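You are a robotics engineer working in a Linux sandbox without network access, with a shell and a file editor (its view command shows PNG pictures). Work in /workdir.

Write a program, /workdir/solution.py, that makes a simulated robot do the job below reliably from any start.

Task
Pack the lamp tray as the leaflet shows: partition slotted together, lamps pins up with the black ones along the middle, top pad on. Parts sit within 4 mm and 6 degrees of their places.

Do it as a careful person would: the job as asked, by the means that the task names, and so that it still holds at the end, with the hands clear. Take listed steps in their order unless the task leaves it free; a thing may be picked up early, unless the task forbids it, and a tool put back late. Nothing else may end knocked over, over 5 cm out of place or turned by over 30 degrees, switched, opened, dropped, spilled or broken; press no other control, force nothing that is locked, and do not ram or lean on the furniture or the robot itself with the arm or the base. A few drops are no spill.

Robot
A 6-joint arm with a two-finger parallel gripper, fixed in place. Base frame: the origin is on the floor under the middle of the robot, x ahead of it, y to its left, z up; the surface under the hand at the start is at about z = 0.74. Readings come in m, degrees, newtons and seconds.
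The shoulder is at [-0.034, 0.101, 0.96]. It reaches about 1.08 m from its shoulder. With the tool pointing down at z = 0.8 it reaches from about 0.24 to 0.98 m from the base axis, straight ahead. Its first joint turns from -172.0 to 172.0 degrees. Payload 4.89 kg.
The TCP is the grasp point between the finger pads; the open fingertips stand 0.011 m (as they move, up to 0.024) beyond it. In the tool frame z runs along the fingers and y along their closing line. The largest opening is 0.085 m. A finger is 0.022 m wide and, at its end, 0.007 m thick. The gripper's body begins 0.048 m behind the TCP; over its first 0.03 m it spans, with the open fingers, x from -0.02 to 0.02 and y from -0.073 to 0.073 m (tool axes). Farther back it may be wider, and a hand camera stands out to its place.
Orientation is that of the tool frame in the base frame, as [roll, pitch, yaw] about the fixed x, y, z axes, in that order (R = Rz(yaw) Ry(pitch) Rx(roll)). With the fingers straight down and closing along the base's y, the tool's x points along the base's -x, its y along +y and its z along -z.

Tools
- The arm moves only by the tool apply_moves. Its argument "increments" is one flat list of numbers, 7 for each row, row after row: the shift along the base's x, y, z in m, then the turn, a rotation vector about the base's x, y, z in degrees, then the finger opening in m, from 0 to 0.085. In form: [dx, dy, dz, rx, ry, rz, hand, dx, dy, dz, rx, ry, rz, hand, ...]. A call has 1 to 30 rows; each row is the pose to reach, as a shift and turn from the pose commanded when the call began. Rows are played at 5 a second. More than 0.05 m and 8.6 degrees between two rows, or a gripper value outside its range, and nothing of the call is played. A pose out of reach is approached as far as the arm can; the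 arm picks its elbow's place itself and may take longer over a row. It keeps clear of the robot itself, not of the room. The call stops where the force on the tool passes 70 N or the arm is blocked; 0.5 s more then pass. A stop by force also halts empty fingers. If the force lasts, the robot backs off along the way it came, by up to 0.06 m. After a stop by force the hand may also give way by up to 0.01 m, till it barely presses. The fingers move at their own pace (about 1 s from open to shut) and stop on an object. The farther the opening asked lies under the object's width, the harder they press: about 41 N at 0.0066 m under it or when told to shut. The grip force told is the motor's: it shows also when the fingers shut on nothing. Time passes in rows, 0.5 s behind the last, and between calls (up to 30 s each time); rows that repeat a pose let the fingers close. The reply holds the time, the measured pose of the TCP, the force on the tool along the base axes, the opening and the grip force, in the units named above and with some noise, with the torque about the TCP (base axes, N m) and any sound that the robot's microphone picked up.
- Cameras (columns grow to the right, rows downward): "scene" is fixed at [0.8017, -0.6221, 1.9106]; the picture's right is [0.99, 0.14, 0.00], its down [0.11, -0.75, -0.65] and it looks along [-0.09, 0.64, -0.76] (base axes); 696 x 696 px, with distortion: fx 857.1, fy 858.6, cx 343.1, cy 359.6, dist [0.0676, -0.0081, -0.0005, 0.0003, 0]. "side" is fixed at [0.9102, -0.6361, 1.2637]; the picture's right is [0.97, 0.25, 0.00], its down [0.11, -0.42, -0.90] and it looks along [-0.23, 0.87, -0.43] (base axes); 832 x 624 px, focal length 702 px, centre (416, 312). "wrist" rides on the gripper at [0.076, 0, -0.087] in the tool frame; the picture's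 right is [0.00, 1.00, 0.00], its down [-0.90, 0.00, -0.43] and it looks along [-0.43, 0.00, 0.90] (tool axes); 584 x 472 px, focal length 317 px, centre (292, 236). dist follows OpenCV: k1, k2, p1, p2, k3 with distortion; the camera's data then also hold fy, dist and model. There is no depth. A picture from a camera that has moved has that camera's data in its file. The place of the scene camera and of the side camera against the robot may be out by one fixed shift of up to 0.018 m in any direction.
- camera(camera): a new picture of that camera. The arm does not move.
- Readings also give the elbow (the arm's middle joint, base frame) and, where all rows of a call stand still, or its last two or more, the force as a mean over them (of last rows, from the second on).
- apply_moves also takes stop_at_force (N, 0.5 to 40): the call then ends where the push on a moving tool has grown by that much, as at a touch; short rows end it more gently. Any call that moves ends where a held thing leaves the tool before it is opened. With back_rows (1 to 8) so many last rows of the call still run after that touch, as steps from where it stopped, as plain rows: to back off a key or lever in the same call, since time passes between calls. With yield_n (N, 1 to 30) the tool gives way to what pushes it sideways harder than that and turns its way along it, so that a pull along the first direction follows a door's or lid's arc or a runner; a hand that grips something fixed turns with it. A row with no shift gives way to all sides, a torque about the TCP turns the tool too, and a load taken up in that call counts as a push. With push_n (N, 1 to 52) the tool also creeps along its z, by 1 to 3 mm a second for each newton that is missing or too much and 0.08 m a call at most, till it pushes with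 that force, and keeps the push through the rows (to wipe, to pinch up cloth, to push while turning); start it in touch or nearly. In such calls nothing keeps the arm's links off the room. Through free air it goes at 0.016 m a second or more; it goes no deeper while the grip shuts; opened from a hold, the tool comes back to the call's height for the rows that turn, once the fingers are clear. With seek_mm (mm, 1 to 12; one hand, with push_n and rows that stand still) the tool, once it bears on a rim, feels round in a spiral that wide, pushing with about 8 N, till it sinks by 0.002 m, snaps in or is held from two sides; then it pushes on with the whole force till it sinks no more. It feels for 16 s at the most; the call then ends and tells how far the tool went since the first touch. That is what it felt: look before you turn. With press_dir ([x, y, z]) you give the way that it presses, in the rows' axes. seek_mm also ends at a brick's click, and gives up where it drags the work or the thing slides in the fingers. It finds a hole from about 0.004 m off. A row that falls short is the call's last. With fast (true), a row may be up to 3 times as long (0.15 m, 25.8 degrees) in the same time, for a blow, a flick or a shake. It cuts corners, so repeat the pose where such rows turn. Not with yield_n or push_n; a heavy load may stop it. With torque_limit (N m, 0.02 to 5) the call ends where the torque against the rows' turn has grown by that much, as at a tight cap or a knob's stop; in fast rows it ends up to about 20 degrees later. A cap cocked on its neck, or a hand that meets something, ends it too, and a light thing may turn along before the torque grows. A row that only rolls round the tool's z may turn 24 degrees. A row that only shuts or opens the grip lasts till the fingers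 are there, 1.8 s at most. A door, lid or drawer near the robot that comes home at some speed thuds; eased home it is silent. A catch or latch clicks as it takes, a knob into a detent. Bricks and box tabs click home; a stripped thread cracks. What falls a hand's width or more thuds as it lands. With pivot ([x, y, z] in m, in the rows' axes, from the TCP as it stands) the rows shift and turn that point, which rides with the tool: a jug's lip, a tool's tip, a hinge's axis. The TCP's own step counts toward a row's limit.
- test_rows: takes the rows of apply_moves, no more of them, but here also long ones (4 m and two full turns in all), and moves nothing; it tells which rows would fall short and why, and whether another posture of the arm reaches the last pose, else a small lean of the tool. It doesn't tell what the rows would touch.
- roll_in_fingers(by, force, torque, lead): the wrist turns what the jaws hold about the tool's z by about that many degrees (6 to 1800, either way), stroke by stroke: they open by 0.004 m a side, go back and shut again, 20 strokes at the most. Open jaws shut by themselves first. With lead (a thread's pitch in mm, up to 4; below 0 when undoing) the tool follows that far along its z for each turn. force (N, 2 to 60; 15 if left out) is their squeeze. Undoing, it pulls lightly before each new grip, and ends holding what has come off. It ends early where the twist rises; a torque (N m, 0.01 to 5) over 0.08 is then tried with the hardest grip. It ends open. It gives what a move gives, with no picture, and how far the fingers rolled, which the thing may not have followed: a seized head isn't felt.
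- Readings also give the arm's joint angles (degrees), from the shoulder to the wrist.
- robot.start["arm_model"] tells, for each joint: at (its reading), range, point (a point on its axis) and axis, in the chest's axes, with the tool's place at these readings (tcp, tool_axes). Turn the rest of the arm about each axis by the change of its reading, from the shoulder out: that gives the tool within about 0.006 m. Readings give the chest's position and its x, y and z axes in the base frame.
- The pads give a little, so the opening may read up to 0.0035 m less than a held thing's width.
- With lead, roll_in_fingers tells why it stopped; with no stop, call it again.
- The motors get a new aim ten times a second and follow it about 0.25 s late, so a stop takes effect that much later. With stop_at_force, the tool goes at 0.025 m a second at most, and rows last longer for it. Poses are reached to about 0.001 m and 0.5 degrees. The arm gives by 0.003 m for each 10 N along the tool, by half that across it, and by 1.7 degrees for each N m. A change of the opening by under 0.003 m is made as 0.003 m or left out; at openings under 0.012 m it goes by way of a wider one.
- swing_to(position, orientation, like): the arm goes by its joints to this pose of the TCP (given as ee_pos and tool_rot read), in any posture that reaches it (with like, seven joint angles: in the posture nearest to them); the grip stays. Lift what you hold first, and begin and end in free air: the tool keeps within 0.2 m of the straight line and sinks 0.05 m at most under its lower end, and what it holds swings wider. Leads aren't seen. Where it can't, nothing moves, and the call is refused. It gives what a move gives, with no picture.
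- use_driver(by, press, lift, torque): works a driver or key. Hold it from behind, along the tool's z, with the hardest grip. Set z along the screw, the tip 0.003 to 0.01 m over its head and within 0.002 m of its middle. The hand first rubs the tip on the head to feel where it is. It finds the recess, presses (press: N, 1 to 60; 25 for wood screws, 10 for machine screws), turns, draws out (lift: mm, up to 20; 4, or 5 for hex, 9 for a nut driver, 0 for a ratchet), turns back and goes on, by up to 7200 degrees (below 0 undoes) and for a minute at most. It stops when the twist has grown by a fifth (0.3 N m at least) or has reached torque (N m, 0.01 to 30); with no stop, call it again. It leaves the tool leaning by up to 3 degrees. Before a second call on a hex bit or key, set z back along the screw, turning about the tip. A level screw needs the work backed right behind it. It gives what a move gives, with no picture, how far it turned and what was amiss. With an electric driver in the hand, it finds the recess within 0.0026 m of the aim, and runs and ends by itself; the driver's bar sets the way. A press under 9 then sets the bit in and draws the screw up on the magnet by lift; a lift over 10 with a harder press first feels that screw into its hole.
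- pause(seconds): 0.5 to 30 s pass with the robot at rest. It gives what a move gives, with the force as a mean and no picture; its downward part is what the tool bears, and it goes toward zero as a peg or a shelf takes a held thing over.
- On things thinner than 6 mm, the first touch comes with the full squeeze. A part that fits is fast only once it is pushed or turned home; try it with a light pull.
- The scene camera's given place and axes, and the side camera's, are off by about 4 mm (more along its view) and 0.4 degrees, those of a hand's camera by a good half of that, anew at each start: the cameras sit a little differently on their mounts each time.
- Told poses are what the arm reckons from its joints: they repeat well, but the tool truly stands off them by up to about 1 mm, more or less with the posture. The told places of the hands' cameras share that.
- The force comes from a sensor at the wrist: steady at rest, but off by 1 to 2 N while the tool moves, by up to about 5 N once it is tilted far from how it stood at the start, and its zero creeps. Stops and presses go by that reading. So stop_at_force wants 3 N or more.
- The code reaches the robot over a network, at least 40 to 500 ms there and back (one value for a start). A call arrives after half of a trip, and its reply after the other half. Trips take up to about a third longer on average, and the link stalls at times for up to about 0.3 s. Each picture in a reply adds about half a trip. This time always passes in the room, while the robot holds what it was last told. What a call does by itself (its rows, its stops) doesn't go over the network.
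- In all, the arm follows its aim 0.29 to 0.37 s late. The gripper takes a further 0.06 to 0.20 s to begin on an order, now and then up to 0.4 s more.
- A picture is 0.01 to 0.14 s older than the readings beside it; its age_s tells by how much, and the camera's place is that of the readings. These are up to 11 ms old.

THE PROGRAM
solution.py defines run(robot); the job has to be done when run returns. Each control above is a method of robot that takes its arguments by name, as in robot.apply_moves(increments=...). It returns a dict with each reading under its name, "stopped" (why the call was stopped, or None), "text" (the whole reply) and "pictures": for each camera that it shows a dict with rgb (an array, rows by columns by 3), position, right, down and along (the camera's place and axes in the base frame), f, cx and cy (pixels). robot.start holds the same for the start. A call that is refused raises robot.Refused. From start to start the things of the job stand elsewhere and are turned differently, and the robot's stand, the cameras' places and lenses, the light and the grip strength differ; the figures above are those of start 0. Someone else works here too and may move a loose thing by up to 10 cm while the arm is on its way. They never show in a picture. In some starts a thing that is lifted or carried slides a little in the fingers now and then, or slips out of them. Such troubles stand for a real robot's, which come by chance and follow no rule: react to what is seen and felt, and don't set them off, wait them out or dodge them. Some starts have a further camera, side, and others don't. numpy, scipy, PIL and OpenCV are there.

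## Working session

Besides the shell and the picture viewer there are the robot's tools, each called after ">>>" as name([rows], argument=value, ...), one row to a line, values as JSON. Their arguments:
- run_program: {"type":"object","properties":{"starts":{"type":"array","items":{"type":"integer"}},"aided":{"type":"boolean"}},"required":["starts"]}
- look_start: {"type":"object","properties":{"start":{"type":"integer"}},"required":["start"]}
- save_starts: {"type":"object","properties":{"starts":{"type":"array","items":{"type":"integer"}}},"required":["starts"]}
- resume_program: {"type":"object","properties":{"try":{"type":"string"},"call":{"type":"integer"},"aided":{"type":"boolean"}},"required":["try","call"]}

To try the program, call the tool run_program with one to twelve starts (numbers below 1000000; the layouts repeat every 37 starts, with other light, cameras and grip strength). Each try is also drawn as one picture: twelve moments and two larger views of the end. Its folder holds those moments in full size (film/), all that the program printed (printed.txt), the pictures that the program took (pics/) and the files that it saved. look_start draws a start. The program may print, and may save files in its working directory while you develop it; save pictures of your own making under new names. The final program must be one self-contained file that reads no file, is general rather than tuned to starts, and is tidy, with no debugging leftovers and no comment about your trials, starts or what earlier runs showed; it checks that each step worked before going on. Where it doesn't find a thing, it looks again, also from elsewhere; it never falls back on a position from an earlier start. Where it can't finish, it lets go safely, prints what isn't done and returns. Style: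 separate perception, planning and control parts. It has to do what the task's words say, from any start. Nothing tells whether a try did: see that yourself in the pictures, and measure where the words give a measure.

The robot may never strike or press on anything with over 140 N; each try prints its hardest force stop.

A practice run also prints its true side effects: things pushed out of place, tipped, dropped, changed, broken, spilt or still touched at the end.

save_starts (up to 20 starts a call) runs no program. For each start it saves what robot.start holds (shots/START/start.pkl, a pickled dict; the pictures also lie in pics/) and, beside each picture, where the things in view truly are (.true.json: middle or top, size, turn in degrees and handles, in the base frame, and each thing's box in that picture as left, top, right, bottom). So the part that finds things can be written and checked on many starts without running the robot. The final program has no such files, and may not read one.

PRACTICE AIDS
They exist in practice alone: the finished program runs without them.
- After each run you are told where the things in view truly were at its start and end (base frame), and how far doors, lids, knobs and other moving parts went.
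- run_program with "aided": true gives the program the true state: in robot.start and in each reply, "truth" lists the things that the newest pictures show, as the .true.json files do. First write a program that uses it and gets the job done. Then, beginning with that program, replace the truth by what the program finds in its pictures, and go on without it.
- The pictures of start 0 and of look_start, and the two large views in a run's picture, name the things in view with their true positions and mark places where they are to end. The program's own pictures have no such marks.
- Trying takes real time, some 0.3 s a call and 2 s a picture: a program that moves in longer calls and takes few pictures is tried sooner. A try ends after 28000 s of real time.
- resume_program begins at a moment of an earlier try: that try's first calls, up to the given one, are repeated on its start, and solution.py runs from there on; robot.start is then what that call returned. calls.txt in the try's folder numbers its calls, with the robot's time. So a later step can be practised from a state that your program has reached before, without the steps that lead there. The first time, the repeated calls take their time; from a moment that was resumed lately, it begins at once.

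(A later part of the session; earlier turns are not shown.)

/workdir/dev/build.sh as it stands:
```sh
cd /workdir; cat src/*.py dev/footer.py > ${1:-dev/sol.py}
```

```bash
cd /workdir && cat src/c_planning.py src/d_control.py
```

```text
# ======================================================================================
# Planning
# ======================================================================================

FINGERS_DOWN = np.diag([-1.0, 1.0, -1.0, 1.0])
LIFT, HOVER = 0.09, 0.065


@dataclass(frozen=True, eq=False)
class Slot:
    """A part's place in the tray's frame, whose y points away from the robot."""

    shape: Shape
    pose: np.ndarray

    def holds(self, pose):
        """Whether a pose in the tray's frame is well within the tolerance, either way round."""
        error = inverse(self.pose) @ pose
        return (np.linalg.norm(error[:2, 3]) < 0.003 and error[2, 3] < 0.002
                and lean_of(error) < 2.0 and abs(wrap(yaw_of(error), 180)) < 4.0)


@functools.lru_cache
def packing_order():
    """The leaflet's steps: long strips, short strips, three rows of lamps, pad."""
    floor = TRAY.FLOOR
    slots = [Slot(LONG_STRIP, shift(0, side * PITCH / 2, floor)) for side in (1, -1)]
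    slots += [Slot(SHORT_STRIP, upright((x, 0, floor), 90)) for x in (0, -PITCH, PITCH)]
    for y, colour in zip(CELL_ROWS[::-1], ("white", "black", "white")):
        slots += [Slot(LAMPS[colour], shift(x, y, floor)) for x in CELL_COLUMNS]
    return slots + [Slot(PAD, shift(z=floor + Strip.HEIGHT))]


class Bench:
    """Where everything was last seen."""

    def __init__(self, height):
        self.height = height
        self.tray = self.rack = self.leaflet = None
        self.loose, self.packed = [], []

    @property
    def racked(self):
        """The strips that belong in the rack still, with their sideways offsets in it."""
        return RACK_ORDER[:max(0, len(RACK_ORDER) - len(self.packed))]

    def contents(self):
        return [Thing(slot.shape, self.tray.pose @ slot.pose) for slot in self.packed]

    def things(self, but=None):
        everything = [self.tray, self.rack, self.leaflet] + self.contents() + self.loose
        return [thing for thing in everything if thing is not None and thing is not but]

    def of_shape(self, shape):
        return [thing for thing in self.loose if thing.shape is shape]

    def vacant(self, shape):
        """The empty slots that a part of this kind fits into."""
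        return [slot for slot in packing_order()
                if type(slot.shape) is type(shape) and slot not in self.packed]

    def in_place(self, part, slot):
        return part is not None and slot.holds(inverse(self.tray.pose) @ part.pose)

    def move_tray(self, pose):
        """Record a new pose of the tray, the same way round as before."""
        if self.tray is not None and abs(wrap(yaw_of(pose) - yaw_of(self.tray.pose))) > 90:
            pose = pose @ turn(Z * 180)
        self.tray = Thing(TRAY, pose)

    def forget(self, part):
        self.loose = [thing for thing in self.loose if thing is not part]

    def forget_lamps(self, pose, radius):
        self.loose = [thing for thing in self.loose
                      if not isinstance(thing.shape, Lamp) or distance(thing.pose, pose) > radius]

    def taken(self, point):
        """Whether the tray, the rack or the leaflet stands on a point of the bench."""
        fixtures = [thing for thing in (self.rack, self.leaflet) if thing is not None]
        in_tray = np.all(np.abs(place(inverse(self.tray.pose), point)[:2]) < TRAY.OUTER)
        return in_tray or clearance(np.array([point + 0.01 * Z]), 0.0, fixtures) < 0


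def hand_pose(position, heading, tilt=0.0):
    """The tool with its camera looking along a heading and its fingers tilted that way."""
    return upright(position, heading) @ turn(-tilt * Y) @ FINGERS_DOWN


def raised(pose, height):
    return shift(z=height) @ pose


@functools.lru_cache
def gripper_points(opening):
    return np.vstack([fill(solid) for solid in gripper_solids(opening)])


def clearance(points, radii, things):
    """The least gap between some balls and the boxes of some things."""
    least = 0.1
    for thing in things:
        local = place(inverse(thing.pose), points)
        for low, high in thing.shape.boxes:
            outside = np.maximum(low - local, local - high)
            gaps = np.linalg.norm(np.maximum(outside, 0), axis=1) + np.minimum(outside.max(1), 0)
            least = min(least, (gaps - radii).min())
    return least


@dataclass
class Posture:
    swing: float
    roll: float
    stretch: float
    joints: np.ndarray


class Arm:
    """The arm's postures in closed form, with its sizes read from the arm model."""

    ROLL_LIMIT, LEAST_STRETCH, STRETCH_SPARE = 168.0, 0.16, 0.006
    JOINT_RADIUS, COLUMN_RADIUS = 0.06, 0.14
    BODY = np.array([(0.076, 0.0, -0.095, 0.033), (0.045, 0.0, -0.11, 0.025),
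                     (0.0, 0.0, -0.11, 0.045), (0.0, 0.0, -0.15, 0.045), (0.0, 0.0, -0.19, 0.045)])

    def __init__(self, start):
        model, chest = start["arm_model"], np.array(start["chest position"])
        self.base, shoulder, _, elbow, wrist, knuckle, _ = chest + model["point"]
        across, forward, down = (np.array(model["axis"][k]) for k in (1, 5, 6))
        tcp = chest + model["tcp"]
        self.hand = (tcp - knuckle) @ down
        centre = tcp - self.hand * down
        self.offset = (centre - self.base) @ across
        self.link = abs((centre - wrist) @ forward)
        self.length = sum(np.linalg.norm(np.cross(end - begin, across))
                          for begin, end in ((shoulder, elbow), (elbow, wrist)))

    def outward(self, position):
        return unit((position - self.base) * (1, 1, 0))

    def stations(self, height):
        """Points that cover the bench within reach, the middle ones first."""
        return np.array([place(upright((*self.base[:2], height), swing), (radius, 0, 0))
                         for swing in (20, 42, -2, -24, 62) for radius in (0.65, 0.47, 0.3, 0.83, 1.0)])

    def posture(self, tool):
        back, down = -tool[:3, 0], tool[:3, 2]
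        centre = origin(tool) - self.hand * down
        radius = max(np.linalg.norm((centre - self.base)[:2]), self.offset)
        swing = bearing(centre - self.base) - np.degrees(np.arcsin(self.offset / radius))
        across = turn(Z * swing)[:3, 1]
        forward = unit(np.cross(down, across))
        knuckle = centre - self.link * forward
        wrist = knuckle - self.offset * across
        roll = np.degrees(np.arctan2(np.cross(forward, back) @ down, forward @ back))
        return Posture(swing, roll, np.linalg.norm(wrist - self.base),
                       np.array([centre, knuckle, wrist]))

    def reaches(self, tool):
        posture = self.posture(tool)
        return (self.LEAST_STRETCH < posture.stretch < self.length - self.STRETCH_SPARE
                and abs(posture.roll) < self.ROLL_LIMIT)

    def drawn_in(self, tool):
        """The pose itself, or the nearest one toward the base that the arm can stretch to."""
        while self.posture(tool).stretch > self.length - self.STRETCH_SPARE:
            tool = shift(*(-0.002 * self.outward(origin(tool)))) @ tool
        return tool

    def clearance(self, tool, opening, things, floor, cargo=None):
        """The least gap of the hand, the wrist and what is carried to things and to the bench."""
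        points = gripper_points(opening)
        if cargo is not None:
            points = np.vstack([points, place(cargo.pose, cargo.shape.hull)])
        radii = np.r_[np.zeros(len(points)), self.BODY[:, 3], [self.JOINT_RADIUS] * 3]
        points = np.vstack([place(tool, np.vstack([points, self.BODY[:, :3]])),
                            self.posture(tool).joints])
        above_bench = (points[:, 2] - 1.5 * radii).min() - floor
        off_column = (np.linalg.norm((points - self.base)[:-2, :2], axis=1) - radii[:-2]).min()
        return min(clearance(points, radii, things), above_bench, off_column - self.COLUMN_RADIUS)

    def _split(self, tool):
        """Position, swing from the vertical, and heading as the last joint's range has it."""
        down = tool[:3, 2]
        swing = unit(np.cross(down, Z)) * np.degrees(np.arccos(np.clip(-down[2], -1, 1)))
        posture = self.posture(tool)
        about = posture.swing - posture.roll
        heading = about + wrap(bearing(-(turn(-swing) @ tool)[:3, 0]) - about)
        return np.r_[origin(tool), swing, heading]

    def path(self, stops, step=0.04, step_angle=7.5):
        """Rows through some poses, easing in and out, within the arm's reach and range."""
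        keys = np.array([self._split(tool) for tool in stops])
        legs = np.diff(keys, axis=0)
        rows = np.maximum(np.linalg.norm(legs[:, :3], axis=1) / step,
                          (np.linalg.norm(legs[:, 3:6], axis=1) + np.abs(legs[:, 6])) / step_angle)
        run = np.r_[0, np.cumsum(rows + 1e-6)]
        pace = np.r_[0.4, np.ones(int(run[-1])), 0.7, 0.3]
        stations = np.cumsum(pace) / pace.sum() * run[-1]
        keys = np.array([np.interp(stations, run, column) for column in keys.T]).T
        return [self.drawn_in(shift(*key[:3]) @ turn(key[3:6]) @ hand_pose((0, 0, 0), key[6]))
                for key in keys]

    def route(self, start, goal, opening, bench, cargo=None):
        """A path that keeps off everything, by a higher and nearer way if need be."""
        things = bench.things()

        def gap(tool):
            return self.clearance(tool, opening, things, bench.height, cargo)

        wanted = min(0.012, gap(start) - 0.002, gap(goal) - 0.002)
        routes = []
        for rise, retreat in ((0, 0), (0.03, 0), (0.05, 0.06), (0.1, 0.12)):
            detours = [shift(*(rise * Z - retreat * self.outward(origin(end)))) @ end
                       for end in (start, goal)]
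            rows = self.path([start, *detours, goal])
            routes.append((min(map(gap, rows)), rows))
            if routes[-1][0] >= wanted:
                break
        return max(routes, key=lambda route: route[0])[1]

    def viewpoint(self, target, heading, span, slant, opening, bench, tilt=0.0, cargo=None):
        """A free pose whose camera sees the target from span away, slant off the fingers' line."""
        sight = span * np.array([-np.sin(np.radians(slant)), 0, np.cos(np.radians(slant))])
        stand_off = shift(*-(origin(NOMINAL_MOUNT) + sight))
        things = bench.things()
        options = itertools.product(range(-180, 180, 15), range(0, 46, 5), (0, 0.03, 0.06, 0.12))
        for veer, lean, rise in sorted(options, key=lambda o: abs(o[0]) / 3 + o[1] + 300 * o[2]):
            tool = raised(hand_pose(target, heading + veer, tilt + lean) @ stand_off, rise)
            if self.reaches(tool) and self.clearance(tool, opening, things, bench.height, cargo) > 0.01:
                return tool
        return self.drawn_in(hand_pose(target + 0.25 * Z, bearing(self.outward(target))))


@dataclass(frozen=True)
class Hold:
    """How a kind of part is handled."""

    height: float  # of the fingertips on the part
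    width: float  # of the part between them
    approach: float  # opening to come down with
    release: float  # opening to leave with
    tolerance: float  # of the aim above the slot
    snug: float  # the last stretch into the slot, which may need a push
    slack: float  # how far short it may land, having slid in the fingers
    tries: int  # to lower it before it is put back and taken anew
    headings: tuple
    slides: tuple = (0.0,)
    leans: tuple = (0,)


HOLDS = {
    Strip: Hold(0.015, 0.003, 0.018, 0.014, 0.0004, 0.031, 0.023, 1, (0, 180)),
    Lamp: Hold(0.0365, 0.0218, 0.034, 0.029, 0.0007, 0.0, 0.026, 1, tuple(range(0, 360, 15))),
    Pad: Hold(0.016, 0.005, 0.03, 0.013, 0.0005, 0.0, 0.005, 3, (90, 270), (0.0, -0.02, 0.02),
              tuple(range(-32, 33, 4))),
}
AIM_OFFSETS = 0.001 * np.array([0 * X, 0 * X, 0 * X, X, -X, Y, -Y])
TILTS = range(-36, 37, 4)


def hold_of(shape):
    return HOLDS[type(shape)]


def grip_on(shape, heading, tilt, slide=0.0, lean=0.0):
    """The tool's pose in a part's frame, with the fingertips' lower corner at the hold's height."""
    hold = hold_of(shape)
    tip = shift(slide, 0, hold.height + FINGER_WIDTH / 2 * abs(np.sin(np.radians(tilt))))
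    hand = hand_pose((0, 0, 0), 0, tilt) @ shift(z=-finger_reach(hold.width))
    return turn(Z * heading) @ tip @ turn(X * lean) @ hand


@dataclass
class Transfer:
    """The tool's pose in the part's frame as it takes the part and as it carries it.

    The two differ for a part that only a leaning hand reaches: it swings into line when lifted.
    The seat is the part's goal in the tray's frame, or in the base frame if that is on the bench.
    """

    take: np.ndarray
    grip: np.ndarray
    seat: np.ndarray

    def above(self, part, height):
        """The tool on its way down to a part, with the part between the fingers."""
        closing = (part.pose @ self.grip)[:3, 1]
        return shift(*height * unit(Z - closing[2] * closing)) @ part.pose @ self.take


def workable(arm, tool, headroom):
    return arm.reaches(tool) and arm.reaches(raised(tool, headroom))


def plan_transfer(arm, bench, part, slot, tool):
    """The most upright grip that takes a part from its place to its slot, or None."""
    hold = hold_of(part.shape)
    at_pick, at_slot = bench.things(but=part), bench.things()
    roll_now = arm.posture(tool).roll

    def awkwardness(option):
        tilt, slide, lean = option
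        return np.hypot(tilt, 1.5 * lean) + 400 * abs(slide) + (6 if lean else 0)

    for tilt, slide, lean in sorted(itertools.product(TILTS, hold.slides, hold.leans), key=awkwardness):
        options = []
        for heading, flip in itertools.product(hold.headings, (0, 180)):
            transfer = Transfer(grip_on(part.shape, heading, tilt, slide, lean),
                                grip_on(part.shape, heading, tilt, slide), slot.pose @ turn(Z * flip))
            pick, put = part.pose @ transfer.take, bench.tray.pose @ transfer.seat @ transfer.grip
            if workable(arm, pick, 0.04) and workable(arm, put, HOVER):
                gap = min(arm.clearance(put, hold.release, at_slot, bench.height),
                          arm.clearance(pick, hold.approach, at_pick, bench.height))
                first, second = arm.posture(pick).roll, arm.posture(put).roll
                turning = abs(first - roll_now) + abs(second - first) + abs(second)
                if gap > 0.0005:
                    options.append((turning - 100000 * min(gap, 0.003), transfer))
        if options:
            return min(options, key=lambda option: option[0])[1]
    return None


def plan_rescue(arm, bench, lamp, places):
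    """A grip on a lamp in any attitude and one of some places to stand it up at, or None.

    A lamp that was lying is set down still slanting, so that the hand stays off the bench; it
    drops onto its lens when it is let go.
    """
    shape, things = lamp.shape, bench.things(but=lamp)
    opening, steepest = hold_of(shape).approach, 60

    def grip_for(heading, tilt):
        return grip_on(shape, heading, tilt, slide=0.005 * np.sin(np.radians(tilt)))

    def awkwardness(option):
        return max(180 - lean_of(lamp.pose @ grip_for(*option)), 0.3 * abs(option[1]))

    def free(tool, gap):
        return workable(arm, tool, 0.04) and arm.clearance(tool, opening, things, bench.height) > gap

    downhill = bearing(-lamp.pose[2, :3])
    options = itertools.product(downhill + np.array(hold_of(shape).headings), range(-88, 89, 8))
    for heading, tilt in sorted(options, key=awkwardness):
        grip = grip_for(heading, tilt)
        if not free(lamp.pose @ grip, 0.0005):
            continue
        slant = tilt - np.clip(tilt, -steepest, steepest)
        stance = raised(turn(Y * slant), shape.RADIUS * abs(np.sin(np.radians(slant)))) @ turn(-Z * heading)
        for spot, veer in itertools.product(places, (0, 35, -35, 70, -70, 105, -105)):
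            ahead = bearing(arm.outward(origin(spot))) + 180 * (tilt < 0)
            seat = upright(origin(spot), ahead + veer) @ stance
            if free(seat @ grip, 0.01):
                return Transfer(grip, grip, seat)
    return None


# ======================================================================================
# Control
# ======================================================================================

class Slipped(Exception):
    """What was carried has left the fingers."""

    def __init__(self, pose):
        super().__init__("a part slipped out of the fingers")
        self.pose = pose


class Hand:
    """Moves the tool and the fingers, and takes the pictures."""

    ROWS_PER_CALL = 20
    GUARD_FORCE = 6.0

    def __init__(self, robot):
        self.robot, self.reading = robot, robot.start
        self.arm = Arm(robot.start)
        self.mount = NOMINAL_MOUNT
        self.opening = FULL_OPENING
        self.cargo = None

    @property
    def tool(self):
        pose = shift(*self.reading["ee_pos"])
        pose[:3, :3] = Rotation.from_euler("xyz", self.reading["tool_rot"], degrees=True).as_matrix()
        return pose

    @property
    def width(self):
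        return float(np.clip(self.reading["width"], 0, FULL_OPENING))

    def look(self):
        picture = self.robot.camera(camera="wrist")["pictures"]["wrist"]
        tool = told_camera_pose(picture) @ inverse(NOMINAL_MOUNT)
        tool[:3, 3] = self.reading["ee_pos"]
        return View(picture, tool @ self.mount, tool, self.width)

    def overlook(self, camera):
        picture = self.robot.camera(camera=camera)["pictures"][camera]
        return View(picture, told_camera_pose(picture))

    def wait(self, seconds):
        self.reading = self.robot.pause(seconds=seconds)

    def play(self, path, **guards):
        """Go through poses, one a row; False if the call was stopped."""
        for first in range(0, len(path), self.ROWS_PER_CALL):
            tool = self.tool
            rows = [[*(origin(pose) - origin(tool)), *rotation_between(tool, pose), self.opening]
                    for pose in path[first:first + self.ROWS_PER_CALL]]
            self.reading = self.robot.apply_moves(increments=np.ravel(rows).tolist(), **guards)
            stopped = bool(self.reading["stopped"])
            if stopped and self.cargo is not None:
                self.wait(0.5)
            self._check_cargo()
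            if stopped:
                return False
        return True

    def _check_cargo(self):
        if self.cargo is not None and self.width < 0.4 * hold_of(self.cargo.shape).width:
            pose, self.cargo = self.tool @ self.cargo.pose, None
            raise Slipped(pose)

    def holds_firmly(self):
        """False if the part has slid so far that the fingers have only its tips."""
        return self.width > hold_of(self.cargo.shape).width - 0.002

    def travel(self, goal, bench, opening=None):
        """Go to a pose above the things on the bench."""
        self.opening = self.opening if opening is None else opening
        for _ in range(3):
            rows = self.arm.route(self.tool, goal, round(self.width, 2), bench, self.cargo)
            self.play(rows + rows[-1:])
            if distance(self.tool, rows[-1]) < 0.004:
                return True
        return False

    def slide(self, goal, step=0.015, **guards):
        """Go straight to a pose that is near."""
        return self.play(self.arm.path([self.tool, goal], step, 200 * step), **guards)

    def feel_to(self, goal, step=0.003, force=GUARD_FORCE):
        """Go slowly to a pose, stopping at a touch; returns how far short the tool ended."""
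        self.slide(goal, step, stop_at_force=force)
        return distance(self.tool, goal)

    def settle(self, goal, tolerance=0.0004, via=()):
        """Reach a pose closely: the joints stick, so each try comes in slowly from aside."""
        aside = goal @ nudge([0.002, 0.002, -0.003, 0.4, 0.4, 0.8])
        for _ in range(4):
            self.play(self.arm.path([self.tool, *via, aside], 0.015, 4.0)
                      + self.arm.path([aside, goal], 0.0015, 0.4))
            via = ()
            miss = np.linalg.norm((origin(self.tool) - origin(goal))[:2])
            if miss < tolerance and np.linalg.norm(rotation_between(self.tool, goal)) < 0.5:
                break

    def set_fingers(self, opening):
        self.opening = opening
        self.play([self.tool])

    def let_go(self):
        opening, self.cargo = hold_of(self.cargo.shape).release, None
        self.set_fingers(opening)

    def rise(self, height, step=0.015):
        return self.slide(self.arm.drawn_in(raised(self.tool, height)), step)

    def withdraw(self):
        """Rise out of whatever is around the fingers, slowly at first."""
        self.rise(0.03, 0.007)
        self.rise(LIFT - 0.03)
```

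```bash
cd /workdir && sed -n 1,290p src/e_job.py
```

```text
# ======================================================================================
# The job
# ======================================================================================

BENCH_HEIGHT = 0.74
WORK_CENTRE, WORK_RADIUS = (0.7, 0.15), 0.65
CALIBRATION_VIEWS = ((-100, 0, 0, 0), (-50, 25, 0, 0), (0, 0, -0.03, -0.11), (0, 0, -0.03, 0.11),
                     (50, 25, 0, 0), (100, 0, 0, 0))
STRAY_VIEWS = ((0.31, (-100, 0, 100)), (0.22, (140, 30, -70)), (0.24, (-140, -30, 70)))
STRAY_SUPPORT = {Strip: 0.8, Lamp: 0.55, Pad: 0.7}


class Unfinished(Exception):
    """The job cannot be taken further."""


class Scout:
    """Takes the cameras to the things and keeps the record of the bench up to date."""

    def __init__(self, hand, bench):
        self.hand, self.arm, self.bench = hand, hand.arm, bench
        self.home, self.scene_offset = hand.tool, np.eye(4)
        self.veers = itertools.cycle((0, 25, -25))

    def view_of(self, target, span, slant=15.0, heading=None, tilt=0.0, opening=None):
        hand = self.hand
        if heading is None:
            heading = bearing(self.arm.outward(target))
        if opening is None or hand.cargo is not None:
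            opening = hand.opening
        pose = self.arm.viewpoint(target, heading, span, slant, opening, self.bench, tilt, hand.cargo)
        hand.travel(pose, self.bench, opening)
        return hand.look()

    def overview(self):
        """The scene camera's picture, with the arm out of its way, and the area to scan in it."""
        if distance(self.hand.tool, self.home) > 0.01:
            self.hand.travel(self.home, self.bench)
        view = self.hand.overlook("scene")
        view.pose = self.scene_offset @ view.pose
        return view, self.bench.height, WORK_CENTRE, WORK_RADIUS

    def sweep(self, hints):
        """Pictures from high up: of the hinted poses that are within reach, then of the whole bench."""
        height, veer = self.bench.height, next(self.veers)
        for spot in [*map(origin, hints), *self.arm.stations(height)]:
            radius = np.linalg.norm((spot - self.arm.base)[:2])
            spot = np.r_[spot[:2], height] - max(0.0, radius - 1.0) * self.arm.outward(spot)
            heading = bearing(self.arm.outward(spot)) + veer
            yield self.view_of(spot, 0.34, 10.0, heading, 25 * (radius > 0.9), 0.06), height, spot, 0.4

    # ---- the tray -----------------------------------------------------------------------

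    def survey(self):
        """Find the leaflet and the tray, and calibrate the cameras on the tray."""
        bench = self.bench
        scene = self.overview()
        self.note_leaflet(scene)
        hints = poses(scan_tray(*scene))
        for _ in range(3):
            if self.search_tray(hints) and self.calibrate():
                break
        else:
            raise Unfinished("the tray was not found")
        scene = self.overview()
        seen = fit_shape([scene[0]], TRAY, bench.tray.pose, (0, 1), (14, 9, 5, 3))
        say("scene offset", origin(bench.tray.pose) - origin(seen.pose), seen.support)
        if seen.good(0.4, 0.001):
            self.scene_offset = shift(*(origin(bench.tray.pose) - origin(seen.pose)))
            scene[0].pose = self.scene_offset @ scene[0].pose
            self.note_leaflet(scene)

    def note_leaflet(self, scene):
        for pose in poses(scan_leaflets(*scene))[:1]:
            self.bench.leaflet = Thing(LEAFLET, pose @ LEAFLET.LEAN)

    def search_tray(self, hints):
        for area in self.sweep(hints):
            for pose in poses(scan_tray(*area)):
                fit = fit_shape([area[0]], TRAY, pose, (0, 1, 2, 5), (12, 8, 5, 3, 2), sigmas=(0.005, 5))
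                say("tray search", fit)
                if fit.good(0.55, 0.003):
                    self.bench.move_tray(upright((*fit.pose[:2, 3], self.bench.height), yaw_of(fit.pose)))
                    return True
        return False

    def calibrate(self):
        bench = self.bench
        target = origin(bench.tray.pose) + TRAY.HEIGHT * Z
        ahead = bearing(self.arm.outward(target))
        views = [self.view_of(target + place(turn(Z * (ahead + veer)), (forward, aside, 0)),
                              0.22, 12.0, ahead + veer, tilt, 0.06)
                 for veer, tilt, forward, aside in CALIBRATION_VIEWS]
        mount, tray, support = calibrate(views, bench.tray.pose, NOMINAL_MOUNT)
        say("calibrated", (inverse(NOMINAL_MOUNT) @ mount), tray, support)
        if support < 0.5:
            return False
        if tray[:3, 1] @ self.arm.outward(origin(tray)) < 0:
            tray = tray @ turn(Z * 180)
        self.hand.mount, bench.tray.pose, bench.height = mount, tray, tray[2, 3]
        return True

    def refresh_tray(self, view):
        """Refit the tray in a picture; False if it is not seen where it was."""
        bench, hiders = self.bench, self.bench.contents()
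        if self.hand.cargo is not None:
            hiders.append(Thing(self.hand.cargo.shape, view.tool @ self.hand.cargo.pose))
        fit = refit_tray(view, bench.tray.pose, hiders)
        say("tray", inverse(bench.tray.pose) @ fit.pose, fit.support, fit.spread)
        if fit.support > 0.6:
            bench.tray.pose = fit.pose
        return fit.support > 0.6

    def find_tray(self):
        """Look for the tray where it was, then everywhere."""
        for _ in range(3):
            view = self.view_of(origin(self.bench.tray.pose), 0.27, 8.0)
            if self.refresh_tray(view):
                return
            self.search_tray([self.bench.tray.pose] + poses(scan_tray(*self.overview())))
        raise Unfinished("the tray was not found again")

    # ---- loose parts --------------------------------------------------------------------

    def find(self, shape):
        """A loose part of this shape, closely measured, or None."""
        finder = {Strip: self.find_strip, Lamp: self.find_lamp, Pad: self.find_pad}
        return finder[type(shape)](shape)

    def note_rack(self, view, pose):
        """Record the rack if the strips that should still be in it are seen at a pose."""
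        bench = self.bench
        strips, supports = check_rack(view, pose, bench.racked)
        say("rack", pose, supports)
        if min(supports) < 0.5:
            return False
        bench.rack = Thing(RACK, pose)
        bench.loose = [thing for thing in bench.loose if not isinstance(thing.shape, Strip)] + strips
        return True

    def search_rack(self):
        bench = self.bench
        scene = self.overview()
        hints = spot_racks(*scene, [bench.tray.pose] + poses(scan_pad(*scene))[:1], bench.racked)
        for area in self.sweep(hints[:2]):
            likely = [pose for pose in spot_racks(*area, [bench.tray.pose], bench.racked)[:6]
                      if np.mean(check_rack(area[0], pose, bench.racked)[1]) > 0.45]
            for middle in map(origin, likely[:1]):
                view = self.view_of(middle, 0.3, 10.0, opening=0.08)
                if any(self.note_rack(view, pose) for pose in
                       spot_racks(view, bench.height, middle, 0.1, [], bench.racked)[:3]):
                    return True
        return False

    def find_strip(self, strip):
        bench = self.bench
        if bench.rack is None and not self.search_rack():
            return None
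        rack = bench.rack.pose
        guess = rack @ shift(0, bench.racked[-1][1], RACK.FLOOR)
        ahead = bearing(self.arm.outward(origin(guess)))
        heading = ahead + wrap(yaw_of(guess) - ahead, 180)
        near_end = origin(guess) - turn(Z * heading)[:3, 0] * strip.length / 2 + strip.HEIGHT * Z
        for span, veer in ((0.17, 0), (0.2, 15), (0.2, -15)):
            view = self.view_of(near_end, span, 0.0, heading + veer, opening=0.04)
            hits = scan_strips(view, bench.racked, bench.height + RACK.FLOOR, origin(rack), 0.015,
                               yaw_of(rack) + np.arange(-4, 5))
            if any(self.note_rack(view, pose @ shift(z=-RACK.FLOOR)) for pose in poses(hits)[:1]):
                part = bench.of_shape(strip)[-1]
                fit = fit_strip(view, strip, part.pose, bench.things(but=part))
                say("strip", fit)
                if fit.good(0.6):
                    part.pose = fit.pose
                    return part
        bench.rack = None
        return None

    def note_lamps(self, view, height, centre, radius):
        bench = self.bench
        for lamp in LAMPS.values():
            for pose in spot_lamps(view, lamp, height, centre, radius, [bench.tray]):
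                if not bench.taken(origin(pose)):
                    bench.forget_lamps(pose, 0.04)
                    bench.loose.append(Thing(lamp, pose))

    def search_lamps(self, lamp):
        view, *area = self.overview()
        hints = [pose for pose, score in scan_lamps(view, lamp.colour, *area)
                 if score > 0.6 and not self.bench.taken(origin(pose))]
        for area in self.sweep(hints[:4]):
            self.note_lamps(*area)
            if self.bench.of_shape(lamp):
                return True
        return False

    def find_lamp(self, lamp):
        bench = self.bench
        if not bench.of_shape(lamp) and not self.search_lamps(lamp):
            return None
        guess = min(bench.of_shape(lamp), key=lambda thing: distance(thing.pose, bench.tray.pose)).pose
        ahead = bearing(self.arm.outward(origin(guess)))
        for slant, veer in ((17.0, 0), (25.0, 0), (20.0, 60), (20.0, -60)):
            view = self.view_of(origin(guess) + lamp.HEIGHT * Z, 0.15, slant, ahead + veer,
                                opening=hold_of(lamp).approach)
            bench.forget_lamps(guess, 0.03)
            self.note_lamps(view, bench.height, origin(guess), 0.2)
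            near = [thing for thing in bench.of_shape(lamp) if distance(thing.pose, guess) < 0.03]
            if not near and slant > 17.0:
                return None
            for part in near:
                pins, strength = find_pins(view, lamp, part.pose)
                say("lamp", part.pose, pins, strength)
                part.pose = upright(origin(part.pose), yaw_of(pins))
                if strength > CLEAR:
                    return part
        return None

    def note_pad(self, view, *area):
        for pose in poses(scan_pad(view, *area)):
            fit = fit_shape([view], PAD, pose)
            say("pad", fit)
            if fit.good(0.6):
                self.bench.loose.append(Thing(PAD, fit.pose))
                return True
        return False

    def find_pad(self, pad):
        bench = self.bench
        if not bench.of_shape(pad):
            if not any(self.note_pad(*area) for area in self.sweep(poses(scan_pad(*self.overview())))):
                return None
        guess = bench.of_shape(pad)[0]
        view = self.view_of(origin(guess.pose), 0.25, 15.0, opening=0.05)
        bench.loose.remove(guess)
        return bench.of_shape(pad)[0] if self.note_pad(view, bench.height, origin(guess.pose), 0.15) else None

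    def refresh_held_pad(self, view):
        cargo = self.hand.cargo
        fit = fit_shape([view], PAD, view.tool @ cargo.pose, ANY_WAY, (16, 12, 8, 5, 3, 2), frame=view.tool)
        say("in hand", inverse(view.tool @ cargo.pose) @ fit.pose, fit.support, fit.spread)
        if fit.good():
            cargo.pose = inverse(view.tool) @ fit.pose

    def still_there(self, part):
        """A last look from above a part, which also refines its place."""
        free = (0, 1) if isinstance(part.shape, Lamp) else ON_BENCH
        fit = fit_shape([self.hand.look()], part.shape, part.pose, free, (5, 3, 2),
                        self.bench.things(but=part), (0.002, 1.0))
        say("above", inverse(part.pose) @ fit.pose, fit.support, fit.spread)
        return fit.support > 0.4 and distance(fit.pose, part.pose) < 0.003

    def find_stray(self, shape, spot, radius=0.1):
        """A part that is near a spot in any attitude, or None, and the pictures that were taken.

        Lamps that stand on the bench are not strays: they are noted as loose parts.
        """
        bench, views = self.bench, []
        ahead = bearing(self.arm.outward(spot))
        for span, veers in STRAY_VIEWS:
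            floor = np.r_[spot[:2], bench.height]
            for veer in veers:
                views.append(self.view_of(floor + 0.03 * Z, span, 22.0, ahead + veer, 8.0, 0.08))
                if np.linalg.norm(floor - origin(bench.tray.pose)) < 0.2:
                    self.refresh_tray(views[-1])
                self.note_lamps(views[-1], bench.height, floor, 0.25)
            seeds = [bench.tray.pose @ slot.pose for slot in bench.vacant(shape)]
            seeds = [seed for seed in seeds if np.linalg.norm(origin(seed) - floor) < 1.5 * radius]
            fit = locate_stray(views, shape, bench.things(), floor, radius, seeds)
            if fit is None:
                break
            if len(views) > len(veers) and fit.good(STRAY_SUPPORT[type(shape)], 0.001):
                return Thing(shape, fit.pose), views
            spot, radius = place(fit.pose, shape.HEIGHT / 2 * Z), 0.06
        return None, views

    def free_places(self, views, spot):
        """Places on the bench for a lamp to stand at, the nearest first."""
        bench = self.bench
        places = [pose for view in views for pose in spot_free_places(view, bench.height, spot, 0.3)
                  if clearance(np.array([origin(pose)]), 0.05, bench.things()) > 0
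                  and 0.35 < np.linalg.norm((origin(pose) - self.arm.base)[:2]) < 0.8]
        return sorted(places, key=lambda pose: np.linalg.norm(origin(pose) - spot))[:40]

    # ---- packed parts -------------------------------------------------------------------

    def slot_views(self, slot):
        """Pictures of a slot from several sides."""
        seat = self.bench.tray.pose @ slot.pose
```

```bash
cd /workdir && sed -n 290,570p src/e_job.py; cat dev/footer.py
```

```text
        seat = self.bench.tray.pose @ slot.pose
        ahead = bearing(self.arm.outward(origin(seat)))
        if isinstance(slot.shape, Strip):
            across = ahead + wrap(yaw_of(seat) + 90 - ahead, 180)
            for veer in (0, 30, -30):
                yield self.view_of(origin(seat) + Strip.HEIGHT * Z, 0.19, 33.0, across + veer, opening=0.08)
        elif isinstance(slot.shape, Lamp):
            heading = bearing(-self.hand.tool[:3, 0])
            for veer in (heading - ahead, 0, 60, -60):
                yield self.view_of(origin(seat) + Lamp.HEIGHT * Z, 0.165, 20.0, ahead + veer)
        else:
            for veer in (0, 45, -45):
                yield self.view_of(origin(seat), 0.22, 15.0, ahead + veer, opening=0.06)

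    def sight(self, view, slot):
        """The part in a slot as one picture shows it, and how clearly it does."""
        shape, seat = slot.shape, self.bench.tray.pose @ slot.pose
        if isinstance(shape, Strip):
            pose, strength = find_top_edge(view, shape, seat)
        elif isinstance(shape, Lamp):
            pose, strength = find_pins(view, shape, seat, 0.004)
        else:
            fit = fit_packed_pad(view, seat, self.bench.things())
            pose, strength = fit.pose, fit.support * fit.good(0.7)
        say("packed", shape.name, inverse(seat) @ pose, strength)
        return Thing(shape, pose), strength

    def look_into(self, slot):
        """The part that is in a slot, or None; one that seems out of place is looked at again."""
        sightings = []
        for view in self.slot_views(slot):
            self.refresh_tray(view)
            part, strength = self.sight(view, slot)
            if strength > CLEAR and self.bench.in_place(part, slot):
                return part
            sightings.append((part, strength))
        part, strength = max(sightings, key=lambda sighting: sighting[1])
        return part if strength > CLEAR and not isinstance(slot.shape, Strip) else None

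    def doubtful_lamps(self):
        """The slots of packed lamps that a picture from above each pair does not confirm."""
        bench, doubtful = self.bench, []
        slots = [slot for slot in packing_order() if isinstance(slot.shape, Lamp)]
        for pair in zip(slots[::2], slots[1::2]):
            middle = np.mean([place(bench.tray.pose @ slot.pose, Lamp.HEIGHT * Z) for slot in pair], axis=0)
            view = self.view_of(middle, 0.165, 15.0, opening=0.06)
            self.refresh_tray(view)
            for slot in pair:
                part, strength = self.sight(view, slot)
                if strength < CLEAR or not bench.in_place(part, slot):
                    doubtful.append(slot)
        return doubtful


class Job:
    """Packs one part after the other, and tries again where a step did not work."""

    ATTEMPTS = 8

    def __init__(self, robot):
        self.hand, self.bench = Hand(robot), Bench(BENCH_HEIGHT)
        self.arm = self.hand.arm
        self.scout = Scout(self.hand, self.bench)

    # ---- single movements ---------------------------------------------------------------

    def pick(self, part, transfer):
        """Grip a part and lift it; False if it was not there or is not held well."""
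        hand, bench, hold = self.hand, self.bench, hold_of(part.shape)
        hand.travel(self.arm.drawn_in(transfer.above(part, 0.06)), bench, hold.approach)
        gone = part in bench.loose and not self.scout.still_there(part)
        bench.forget(part)
        if gone:
            return False
        hand.settle(transfer.above(part, 0.03), 0.001)
        if hand.feel_to(transfer.above(part, 0.0), 0.005) < 0.003:
            hand.set_fingers(0.0)
            say("gripped", hand.width)
            if hold.width - 0.002 < hand.width < hold.approach - 0.005:
                in_hand = inverse(transfer.grip) @ transfer.take @ inverse(hand.tool) @ part.pose
                hand.cargo = Thing(part.shape, shift(y=-in_hand[1, 3]) @ in_hand)
            else:
                hand.set_fingers(hold.approach)
        hand.withdraw()
        return hand.cargo is not None and hand.holds_firmly()

    def set_down(self, pose):
        """Put what is held down outside the tray, feeling for the surface."""
        hand = self.hand
        goal = max((pose @ turn(Z * flip) @ inverse(hand.cargo.pose) for flip in (0, 180)),
                   key=self.arm.reaches)
        hand.travel(self.arm.drawn_in(raised(goal, LIFT)), self.bench)
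        hand.settle(self.arm.drawn_in(raised(goal, 0.045)))
        short = hand.feel_to(self.arm.drawn_in(raised(goal, -0.001)))
        say("set down", short)
        hand.let_go()
        hand.withdraw()

    def seated_tool(self, transfer):
        return self.bench.tray.pose @ transfer.seat @ inverse(self.hand.cargo.pose)

    def take_aim(self, transfer):
        """From above the slot, look at where the tray stands."""
        hand = self.hand
        back = 0.045 if isinstance(hand.cargo.shape, Strip) else 0.0
        hand.travel(raised(self.seated_tool(transfer), LIFT) @ shift(back), self.bench)
        if hand.cargo.shape is PAD:
            self.scout.refresh_held_pad(hand.look())
            hand.settle(raised(self.seated_tool(transfer), HOVER))
            hand.feel_to(raised(self.seated_tool(transfer), 0.012))
            view = hand.look()
            self.scout.refresh_held_pad(view)
            found = self.scout.refresh_tray(view)
            hand.slide(raised(self.seated_tool(transfer), HOVER))
        else:
            found = self.scout.refresh_tray(hand.look())
        if not found:
            say("LOSTTRAY")
            self.scout.find_tray()

    def lower(self, transfer, offset):
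        """Lower the part into its slot; True if it went all the way."""
        hand, hold = self.hand, hold_of(self.hand.cargo.shape)
        seat = self.bench.tray.pose @ transfer.seat
        goal = shift(*seat[:3, :3] @ offset) @ self.seated_tool(transfer)
        hand.travel(raised(goal, LIFT), self.bench)
        hand.settle(raised(goal, HOVER), hold.tolerance)
        short = hand.feel_to(goal)
        say("lowered", short, hand.reading["force"], hand.reading["torque"])
        if 0.007 < short < hold.snug:
            short = hand.feel_to(goal, force=15.0)
            say("pushed", short, hand.reading["force"], hand.reading["torque"])
        if short > 0.003:
            say("SHORT", round(short * 1000))
        if short < hold.slack:
            return True
        hand.slide(raised(goal, LIFT))
        return False

    def put(self, transfer, offsets):
        for _ in range(hold_of(self.hand.cargo.shape).tries):
            self.take_aim(transfer)
            if self.lower(transfer, next(offsets)):
                self.hand.let_go()
                self.hand.withdraw()
                return True
        return False

    # ---- moving a part and following it up ------------------------------------------------

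    def move(self, part, slot, home, offsets):
        """Take a part to its slot, or else to its home on the bench; returns where it was left."""
        hand, blocked = self.hand, False
        transfer = plan_transfer(self.arm, self.bench, part, slot, hand.tool)
        if transfer is None:
            raise Unfinished("a %s cannot be gripped where it lies" % slot.shape.name)
        try:
            try:
                if self.pick(part, transfer):
                    blocked = not self.put(transfer, offsets)
                    if not blocked:
                        return self.bench.tray.pose @ slot.pose
                elif hand.cargo is None:
                    say("NOPICK", slot.shape.name)
                    return part.pose
            finally:
                if hand.cargo is not None:
                    say("PUTBACK", slot.shape.name)
                    self.set_down(home)
        except Slipped as slip:
            say("SLIPPED", slot.shape.name + " %.0f %.0f" % (1e3 * distance(slip.pose, part.pose), 1e3 * distance(slip.pose, self.bench.tray.pose @ slot.pose)), slip.pose)
            return slip.pose
        if blocked:
            self.clear_way(slot, Thing(part.shape, home))
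        return home

    def clear_way(self, slot, part):
        """Deal with lamps that may have kept a part, which is back on the bench, from its slot."""
        self.bench.loose.append(part)
        if slot.shape is PAD:
            self.check_lamps()
        elif isinstance(slot.shape, Lamp):
            for lamp in LAMPS.values():
                self.recover(lamp, origin(self.bench.tray.pose @ slot.pose))
        self.bench.forget(part)

    def stand_up(self, lamp, views):
        """Stand a stray lamp on the bench; returns where it was left."""
        places = self.scout.free_places(views, origin(lamp.pose))
        transfer = plan_rescue(self.arm, self.bench, lamp, places)
        if transfer is None:
            raise Unfinished("a %s cannot be gripped where it lies" % lamp.shape.name)
        say("RESCUE", lamp.shape.name + " %.0f %.0f" % (lean_of(lamp.pose), 1e3 * lamp.pose[2, 3]), lamp.pose, transfer.take, transfer.seat)
        try:
            self.pick(lamp, transfer)
            if self.hand.cargo is None:
                say("NOPICK", lamp.shape.name)
                return lamp.pose
            self.set_down(transfer.seat)
            return transfer.seat
        except Slipped as slip:
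            say("SLIPPED", lamp.shape.name, slip.pose)
            return slip.pose

    def recover(self, shape, spot, radius=0.1):
        """A strip or the pad that has gone astray near a spot, or None; lamps are stood up instead."""
        for _ in range(self.ATTEMPTS // 2):
            stray, views = self.scout.find_stray(shape, spot, radius)
            if stray is None or not isinstance(shape, Lamp):
                return stray
            spot = origin(self.stand_up(stray, views))
        return None

    def follow_up(self, slot, left_at):
        """The part for a slot as it lies now, given where it left the fingers, or None."""
        seat = self.bench.tray.pose @ slot.pose
        near = np.linalg.norm((origin(left_at) - origin(seat))[:2]) < 0.05
        return near and self.scout.look_into(slot) or self.recover(slot.shape, origin(left_at))

    def search(self, shape):
        """Look all over the bench for a part in any attitude."""
        say("SEARCH", shape.name)
        tray = origin(self.bench.tray.pose)
        stations = sorted(self.arm.stations(self.bench.height), key=lambda spot: np.linalg.norm(spot - tray))
        for spot in [tray, *stations]:
            part = self.recover(shape, spot, 0.16)
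            if part is not None or self.bench.of_shape(shape):
                return part
        raise Unfinished("a %s was not found" % shape.name)

    # ---- the steps of the leaflet -----------------------------------------------------------

    def pack(self, slot, part=None):
        bench, offsets, home = self.bench, itertools.cycle(AIM_OFFSETS), None
        for _ in range(self.ATTEMPTS):
            if part is None:
                part = self.scout.find(slot.shape) or self.scout.find(slot.shape) or self.search(slot.shape)
                home = part.pose if part in bench.loose else home
            if part is not None:
                part = self.follow_up(slot, self.move(part, slot, part.pose if home is None else home, offsets))
            if bench.in_place(part, slot):
                bench.packed.append(slot)
                return
            say("AGAIN" if part is None else "REGRIP", slot.shape.name)
        raise Unfinished("a %s could not be put into its place" % slot.shape.name)

    def check_lamps(self):
        """Look at all the lamps again, and pack anew those that have been disturbed."""
        for slot in self.scout.doubtful_lamps():
            say("DOUBT", slot.shape.name)
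            self.bench.packed.remove(slot)
            part = self.follow_up(slot, self.bench.tray.pose @ slot.pose)
            if self.bench.in_place(part, slot):
                self.bench.packed.append(slot)
            else:
                self.pack(slot, part)

    def run(self):
        self.scout.survey()
        for slot in packing_order():
            if slot.shape is PAD:
                self.check_lamps()
            self.pack(slot)

    def leave(self):
        """Take the hand clear of the work."""
        self.hand.travel(self.scout.home, self.bench)


def run(robot):
    job = Job(robot)
    try:
        job.run()
        print("The tray is packed.")
    except (Unfinished, robot.Refused) as reason:
        left = [slot.shape.name for slot in packing_order() if slot not in job.bench.packed]
        print("Stopped: %s. Not packed: %s." % (reason, ", ".join(left)))
    job.leave()


# DEV ONLY
import pickle as _pk, time as _tm, copy as _cp, traceback as _tb
_LOG = []
_JOB = [None]
def _fmt(a):
    if isinstance(a, np.ndarray) and a.shape == (4, 4):
        r = Rotation.from_matrix(a[:3, :3]).as_rotvec(degrees=True)
        return "[%.1f %.1f %.1f | %.1f %.1f %.1f]" % (*(a[:3, 3] * 1e3), *r)
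    if isinstance(a, (float, np.floating)):
        return "%.4f" % a
    if isinstance(a, Thing): return a.shape.name + _fmt(a.pose)
    if isinstance(a, Fit): return "Fit(%s %.2f %.2fmm)" % (_fmt(a.pose), a.support, a.spread * 1e3)
    if isinstance(a, (list, tuple)): return "(" + " ".join(map(_fmt, a)) + ")"
    return str(a)
_EV = []
def say(*a):
    if str(a[0]).isupper(): _EV.append(" ".join(map(_fmt, a[:2])))
    print("   ", *map(_fmt, a))
import os as _os, json as _js, sys as _sys
_K = int(_os.getcwd().split("start")[-1]) if "start" in _os.getcwd() else 0
_RNG = np.random.default_rng(_K)
_CFG = _js.load(open("/workdir/dev/inject.json")) if _os.path.exists("/workdir/dev/inject.json") else {}
_CFG = _CFG if _K >= 900000 else {}
_DONE = set()
def _inject(name, kw):
    """practice only (start numbers from 900000): let the part go in mid-carry"""
    j = _JOB[0]
    if name != "apply_moves" or not _CFG or j is None or j.hand.cargo is None: return False
    f = _sys._getframe(2); names = []
    while f: names.append(f.f_code.co_name); f = f.f_back
    n = len(j.bench.packed)
    slots = _CFG["slots"][_K % len(_CFG["slots"])]
    if "travel" not in names or "take_aim" not in names or n in _DONE or n not in slots: return False
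    _DONE.add(n)
    rows = np.array(kw["increments"]).reshape(-1, 7)
    r = int(_RNG.uniform(*_CFG["share"]) * len(rows))
    rows[r:, 6] = j.hand.width + 0.006
    rows = rows[:r + 2]
    rows = np.vstack([rows, rows[-1:], rows[-1:]])
    kw["increments"] = rows.ravel().tolist()
    say("INJECT", j.hand.cargo.shape.name, r, origin(j.hand.tool) + rows[min(r + 1, len(rows) - 1), :3])
    return True
_run = run
def run(robot):
    count = [0]
    class Spy:
        start = robot.start
        Refused = robot.Refused
        def __getattr__(self, name):
            def call(**kw):
                count[0] += 1
                dropped = _inject(name, kw)
                o = getattr(robot, name)(**kw)
                if dropped:
                    count[0] += 1
                    o = robot.apply_moves(increments=[0, 0, 0, 0, 0, 0, 0.0])
                if name == "camera":
                    j = _JOB[0]; b = j.bench
                    pic = o["pictures"][kw["camera"]]
                    _LOG.append(dict(call=count[0], camera=kw["camera"], meta={k: v for k, v in pic.items() if k != "rgb"},
                        png=cv2.imencode(".png", pic["rgb"])[1], reading={k: v for k, v in j.hand.reading.items() if k not in ("pictures", "text")},
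                        mount=j.hand.mount, cargo=j.hand.cargo and (j.hand.cargo.shape.name, j.hand.cargo.pose),
                        things=b and [(t.shape.name, t.pose) for t in b.things()], packed=b and len(b.packed), truth=o.get("truth")))
                    print("PIC", len(_LOG) - 1, "call", count[0], kw["camera"], "t", j.hand.reading["time"])
                elif o.get("stopped"):
                    print("STOP call", count[0], o["stopped"][:90], o["ee_pos"], o["force"], o["torque"], o["width"])
                elif "sound" in o.get("text", "") or "heard" in o.get("text", ""):
                    print("SOUND call", count[0], o["text"][-200:])
                return o
            return call
    init = Job.__init__
    def spy_init(self, r):
        init(self, r); _JOB[0] = self
    Job.__init__ = spy_init
    t0 = _tm.process_time()
    try:
        _run(Spy())
    except Exception:
        print(_tb.format_exc())
    finally:
        Job.__init__ = init
        _pk.dump(_LOG, open("log.pkl", "wb"))
        print(" " * 3000)
        print("SUMMARY packed", len(_JOB[0].bench.packed), "events", _EV)
        print("cpu", _tm.process_time() - t0, "calls", count[0], "pics", len(_LOG))
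```

```bash
cd /workdir && cat dev/t27.py; cat dev/tools.py | head -80; cat dev/cases.py; cat dev/ev.sh; ls runs | tail -20
```

```text
from cases import *
def setup(n,k,idx):
    L=Log(n,k);s,_=start(k%37);arm=Arm(s);th=L.things(idx[-1]);b=Bench(th[0].pose[2,3])
    b.tray=th[0];b.leaflet=[t for t in th if t.shape is LEAFLET][0];b.rack=([t for t in th if t.shape is RACK]+[None])[0]
    b.packed=packing_order()[:L.L[idx[-1]]['packed']]
    b.loose=[t for t in th if t.shape not in (TRAY,RACK,LEAFLET) and distance(t.pose,b.tray.pose)>.11]
    views=[L.view(i) for i in idx]
    class H: pass
    h=H();h.arm=arm;h.tool=views[0].tool
    return L,arm,b,Scout(h,b),views
def P(x,r): return shift(*np.array(x)/1e3)@turn(np.array(r))
if __name__=='__main__':
  for k,idx,name,pose in ((900021,range(124,130),'white',P([670.7,291.3,799.0],[-98.7,-45.4,-103.4])),(900023,range(161,167),'black',P([522.1,398.0,766.3],[-101.7,76.5,73.9]))):
    L,arm,b,sc,views=setup(13,k,list(idx));lamp=Thing(LAMPS[name],pose)
    pl=sc.free_places(views,origin(pose));print(k,len(pl),'lean',lean_of(pose),'neck',place(pose,(0,0,.043)),b.height)
    dh=bearing(-pose[2,:3]);R=[]
    for h in range(0,360,15):
        for t in range(-88,89,8):
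            tool=pose@grip_on(lamp.shape,dh+h,t,.005*np.sin(np.radians(t)))
            if 180-lean_of(tool)<70: R.append((round(1e3*arm.clearance(tool,.034,b.things(),b.height),1),round(1e3*arm.clearance(tool,.028,b.things(),b.height),1),h,t,workable(arm,tool,.04),round(arm.posture(tool).roll)))
    print(sorted(R)[::-1][:8])
  L,arm,b,sc,views=setup(13,900020,[26,27,28]);print([fmt(t) for t in b.things()])
  ev=[Evidence(v,'blue',b.things()) for v in views]
  tp=upright((.757,.006,.761),-66);print([e.score(SHORT_STRIP.skin,tp[None]) for e in ev])
  for c,r in (((.754,.107),.1),((.755,.04),.15)): locate_stray(views,SHORT_STRIP,b.things(),np.r_[c,b.height],r)
import subprocess;subprocess.run(['bash','/workdir/dev/build.sh'])
import pickle,json,time,re,glob
from sol import *
from mont import mont
np.set_printoptions(precision=4,suppress=True,linewidth=200)
def start(i):
    s=pickle.load(open(f'/workdir/shots/{i}/start.pkl','rb'));t=json.load(open(f'/workdir/shots/{i}/pics/000_scene.true.json'))['things']
    return s,t
def canvas(v,k=1): return cv2.resize(np.clip(v.rgb,0,255).astype(np.uint8),None,fx=k,fy=k,interpolation=cv2.INTER_CUBIC)
def dots(im,v,P,col=(255,0,0),k=1):
    for u in v.project(P):
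        if abs(u).max()<2000: cv2.circle(im,tuple(np.round(((u+.5)*k-.5)*16).astype(int).tolist()),8,col,-1,cv2.LINE_AA,4)
def draw(im,v,shape,pose,col=(255,0,0),k=1):
    dots(im,v,place(pose,shape.outline(place(inverse(pose),v.eye))[:,:3]),col,k)
SHAPES={s.name:s for s in (TRAY,PAD,RACK,LEAFLET,LONG_STRIP,SHORT_STRIP,*LAMPS.values())}
from sol import _fmt as fmt
class Log:
    def __init__(s,n,k="*"):
        s.dir=glob.glob(f'/workdir/runs/{n:03d}_start{k}')[0];s.L=pickle.load(open(s.dir+'/log.pkl','rb'))
    def __len__(s): return len(s.L)
    def view(s,i,mount=None):
        e=s.L[i];pic=dict(e['meta'],rgb=cv2.imdecode(e['png'],1))
        if e['camera']!='wrist': return View(pic,told_camera_pose(pic))
        tool=told_camera_pose(pic)@inverse(NOMINAL_MOUNT);tool[:3,3]=e['reading']['ee_pos']
        return View(pic,tool@(e['mount'] if mount is None else mount),tool,float(np.clip(e['reading']['width'],0,.085)))
    def things(s,i): return [Thing(SHAPES[n],p) for n,p in s.L[i]['things'] or []]
    def cargo(s,i):
        c=s.L[i]['cargo'];return c and Thing(SHAPES[c[0]],c[1])
    def show(s,idx,out='v/a.png',cols=3,scale=1,overlay=False):
        ims=[]
        for i in idx:
            v=s.view(i);im=canvas(v)
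            if overlay:
                for t in s.things(i):
                    if len(t.shape.edges) or isinstance(t.shape,Lamp): draw(im,v,t.shape,t.pose)
                c=s.cargo(i)
                if c and v.tool is not None: draw(im,v,c.shape,v.tool@c.pose,(0,255,255))
            ims.append(im)
        mont(ims,'/workdir/'+out,cols,scale,labels=list(idx))
from tools import *
def tr(L,i):
    e=L.L[i]; return e['truth'] or e['reading'].get('truth') or []
# (run, start, view indices, shape name)
STRIPS=[(11,k,None,None) for k in range(900000,900009)]+[(12,900016,(19,20,21),'long strip'),(12,900016,(34,35,36),'long strip')]
LAMPS_=[(12,900010,(42,43,44),'white lamp'),(12,900010,(60,61,62),'white lamp'),(12,900010,(83,84,85),'white lamp'),
 (12,900011,(53,54,55),'white lamp'),(12,900011,(71,72,73),'black lamp'),(12,900011,(97,98,99),'white lamp'),
 (12,900012,(38,39,40),'white lamp'),(12,900012,(51,52,53),'white lamp'),(12,900012,(66,67,68),'white lamp'),
 (12,900013,(58,59,60),'white lamp'),(12,900014,(56,57,58),'black lamp'),(12,900014,(70,71,72),'black lamp'),(12,900014,(86,87,88),'black lamp'),
 (12,900015,(72,73,74),'black lamp'),(12,900017,(51,52,53),'white lamp')]
def load(c):
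    n,k,idx,name=c;L=Log(n,k)
    if idx is None:
        idx=range(len(L)-3,len(L)); name='long strip' if L.L[idx[0]]['packed']<2 else 'short strip'
    return L,list(idx),SHAPES[name],[L.view(i) for i in idx],L.things(idx[0])
# usage: ev.sh RUN START PATTERN N [occurrence]
grep -v "^ *$" /workdir/runs/$(printf %03d $1)_start$2/printed.txt | grep -v "^STOP\|    tray \[" | awk -v p="$3" -v n=$4 -v o=${5:-1} '$0~p{c++; if(c==o){k=n}} k>0{print; k--}' | cut -c1-${W:-130} | sed 's/ call [0-9]* wrist t [0-9.]*//' | awk '/^PIC/{printf "%s ",$2; next}{print}'
011_start900004
011_start900005
011_start900006
011_start900007
011_start900008
011_start900009
012_start900010
012_start900011
012_start900012
012_start900013
012_start900014
012_start900015
012_start900016
012_start900017
013_start900020
013_start900021
013_start900022
013_start900023
013_start900024
013_start900025
```

```bash
cd /workdir && bash dev/ev.sh 13 900020 SLIPPED 30 | cut -c1-200
```

```text
    SLIPPED short strip 189 191 [754.3 107.6 836.7 | -0.1 -0.3 -60.4]
26 27 28     stray short strip 3 1 Fit([747.9 16.8 754.8 | -4.2 2.4 -65.8] 0.47 0.19mm) 1.4881
    AGAIN short strip
29     rack [790.0 -52.0 739.3 | 0.0 0.0 -68.0] (0.6897 0.1333)
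30     rack [788.0 -46.0 739.3 | 0.0 0.0 -70.0] (0.7195 0.0000)
31     rack [788.0 -48.0 739.3 | 0.0 0.0 -69.0] (0.7778 0.0000)
32 33 34     rack [764.0 -80.0 739.3 | 0.0 0.0 -70.0] (0.0000 0.6889)
    rack [836.0 2.0 739.3 | 0.0 0.0 -64.0] (0.7667 0.1778)
    rack [802.0 -10.0 739.3 | 0.0 0.0 -66.0] (0.0000 0.7667)
35 36     rack [756.0 -58.0 739.3 | 0.0 0.0 -70.0] (0.0000 0.9111)
    rack [788.0 -48.0 739.3 | 0.0 0.0 -70.0] (0.9111 0.1444)
    rack [834.0 6.0 739.3 | 0.0 0.0 -64.0] (0.7778 0.1556)
37 38     rack [756.7 -59.7 739.3 | 0.0 0.0 -70.0] (0.0000 0.9000)
    rack [788.7 -47.7 739.3 | 0.0 0.0 -70.0] (0.9000 0.1333)
    rack [834.7 4.3 739.3 | 0.0 0.0 -64.0] (0.7889 0.1667)
39 40 
```

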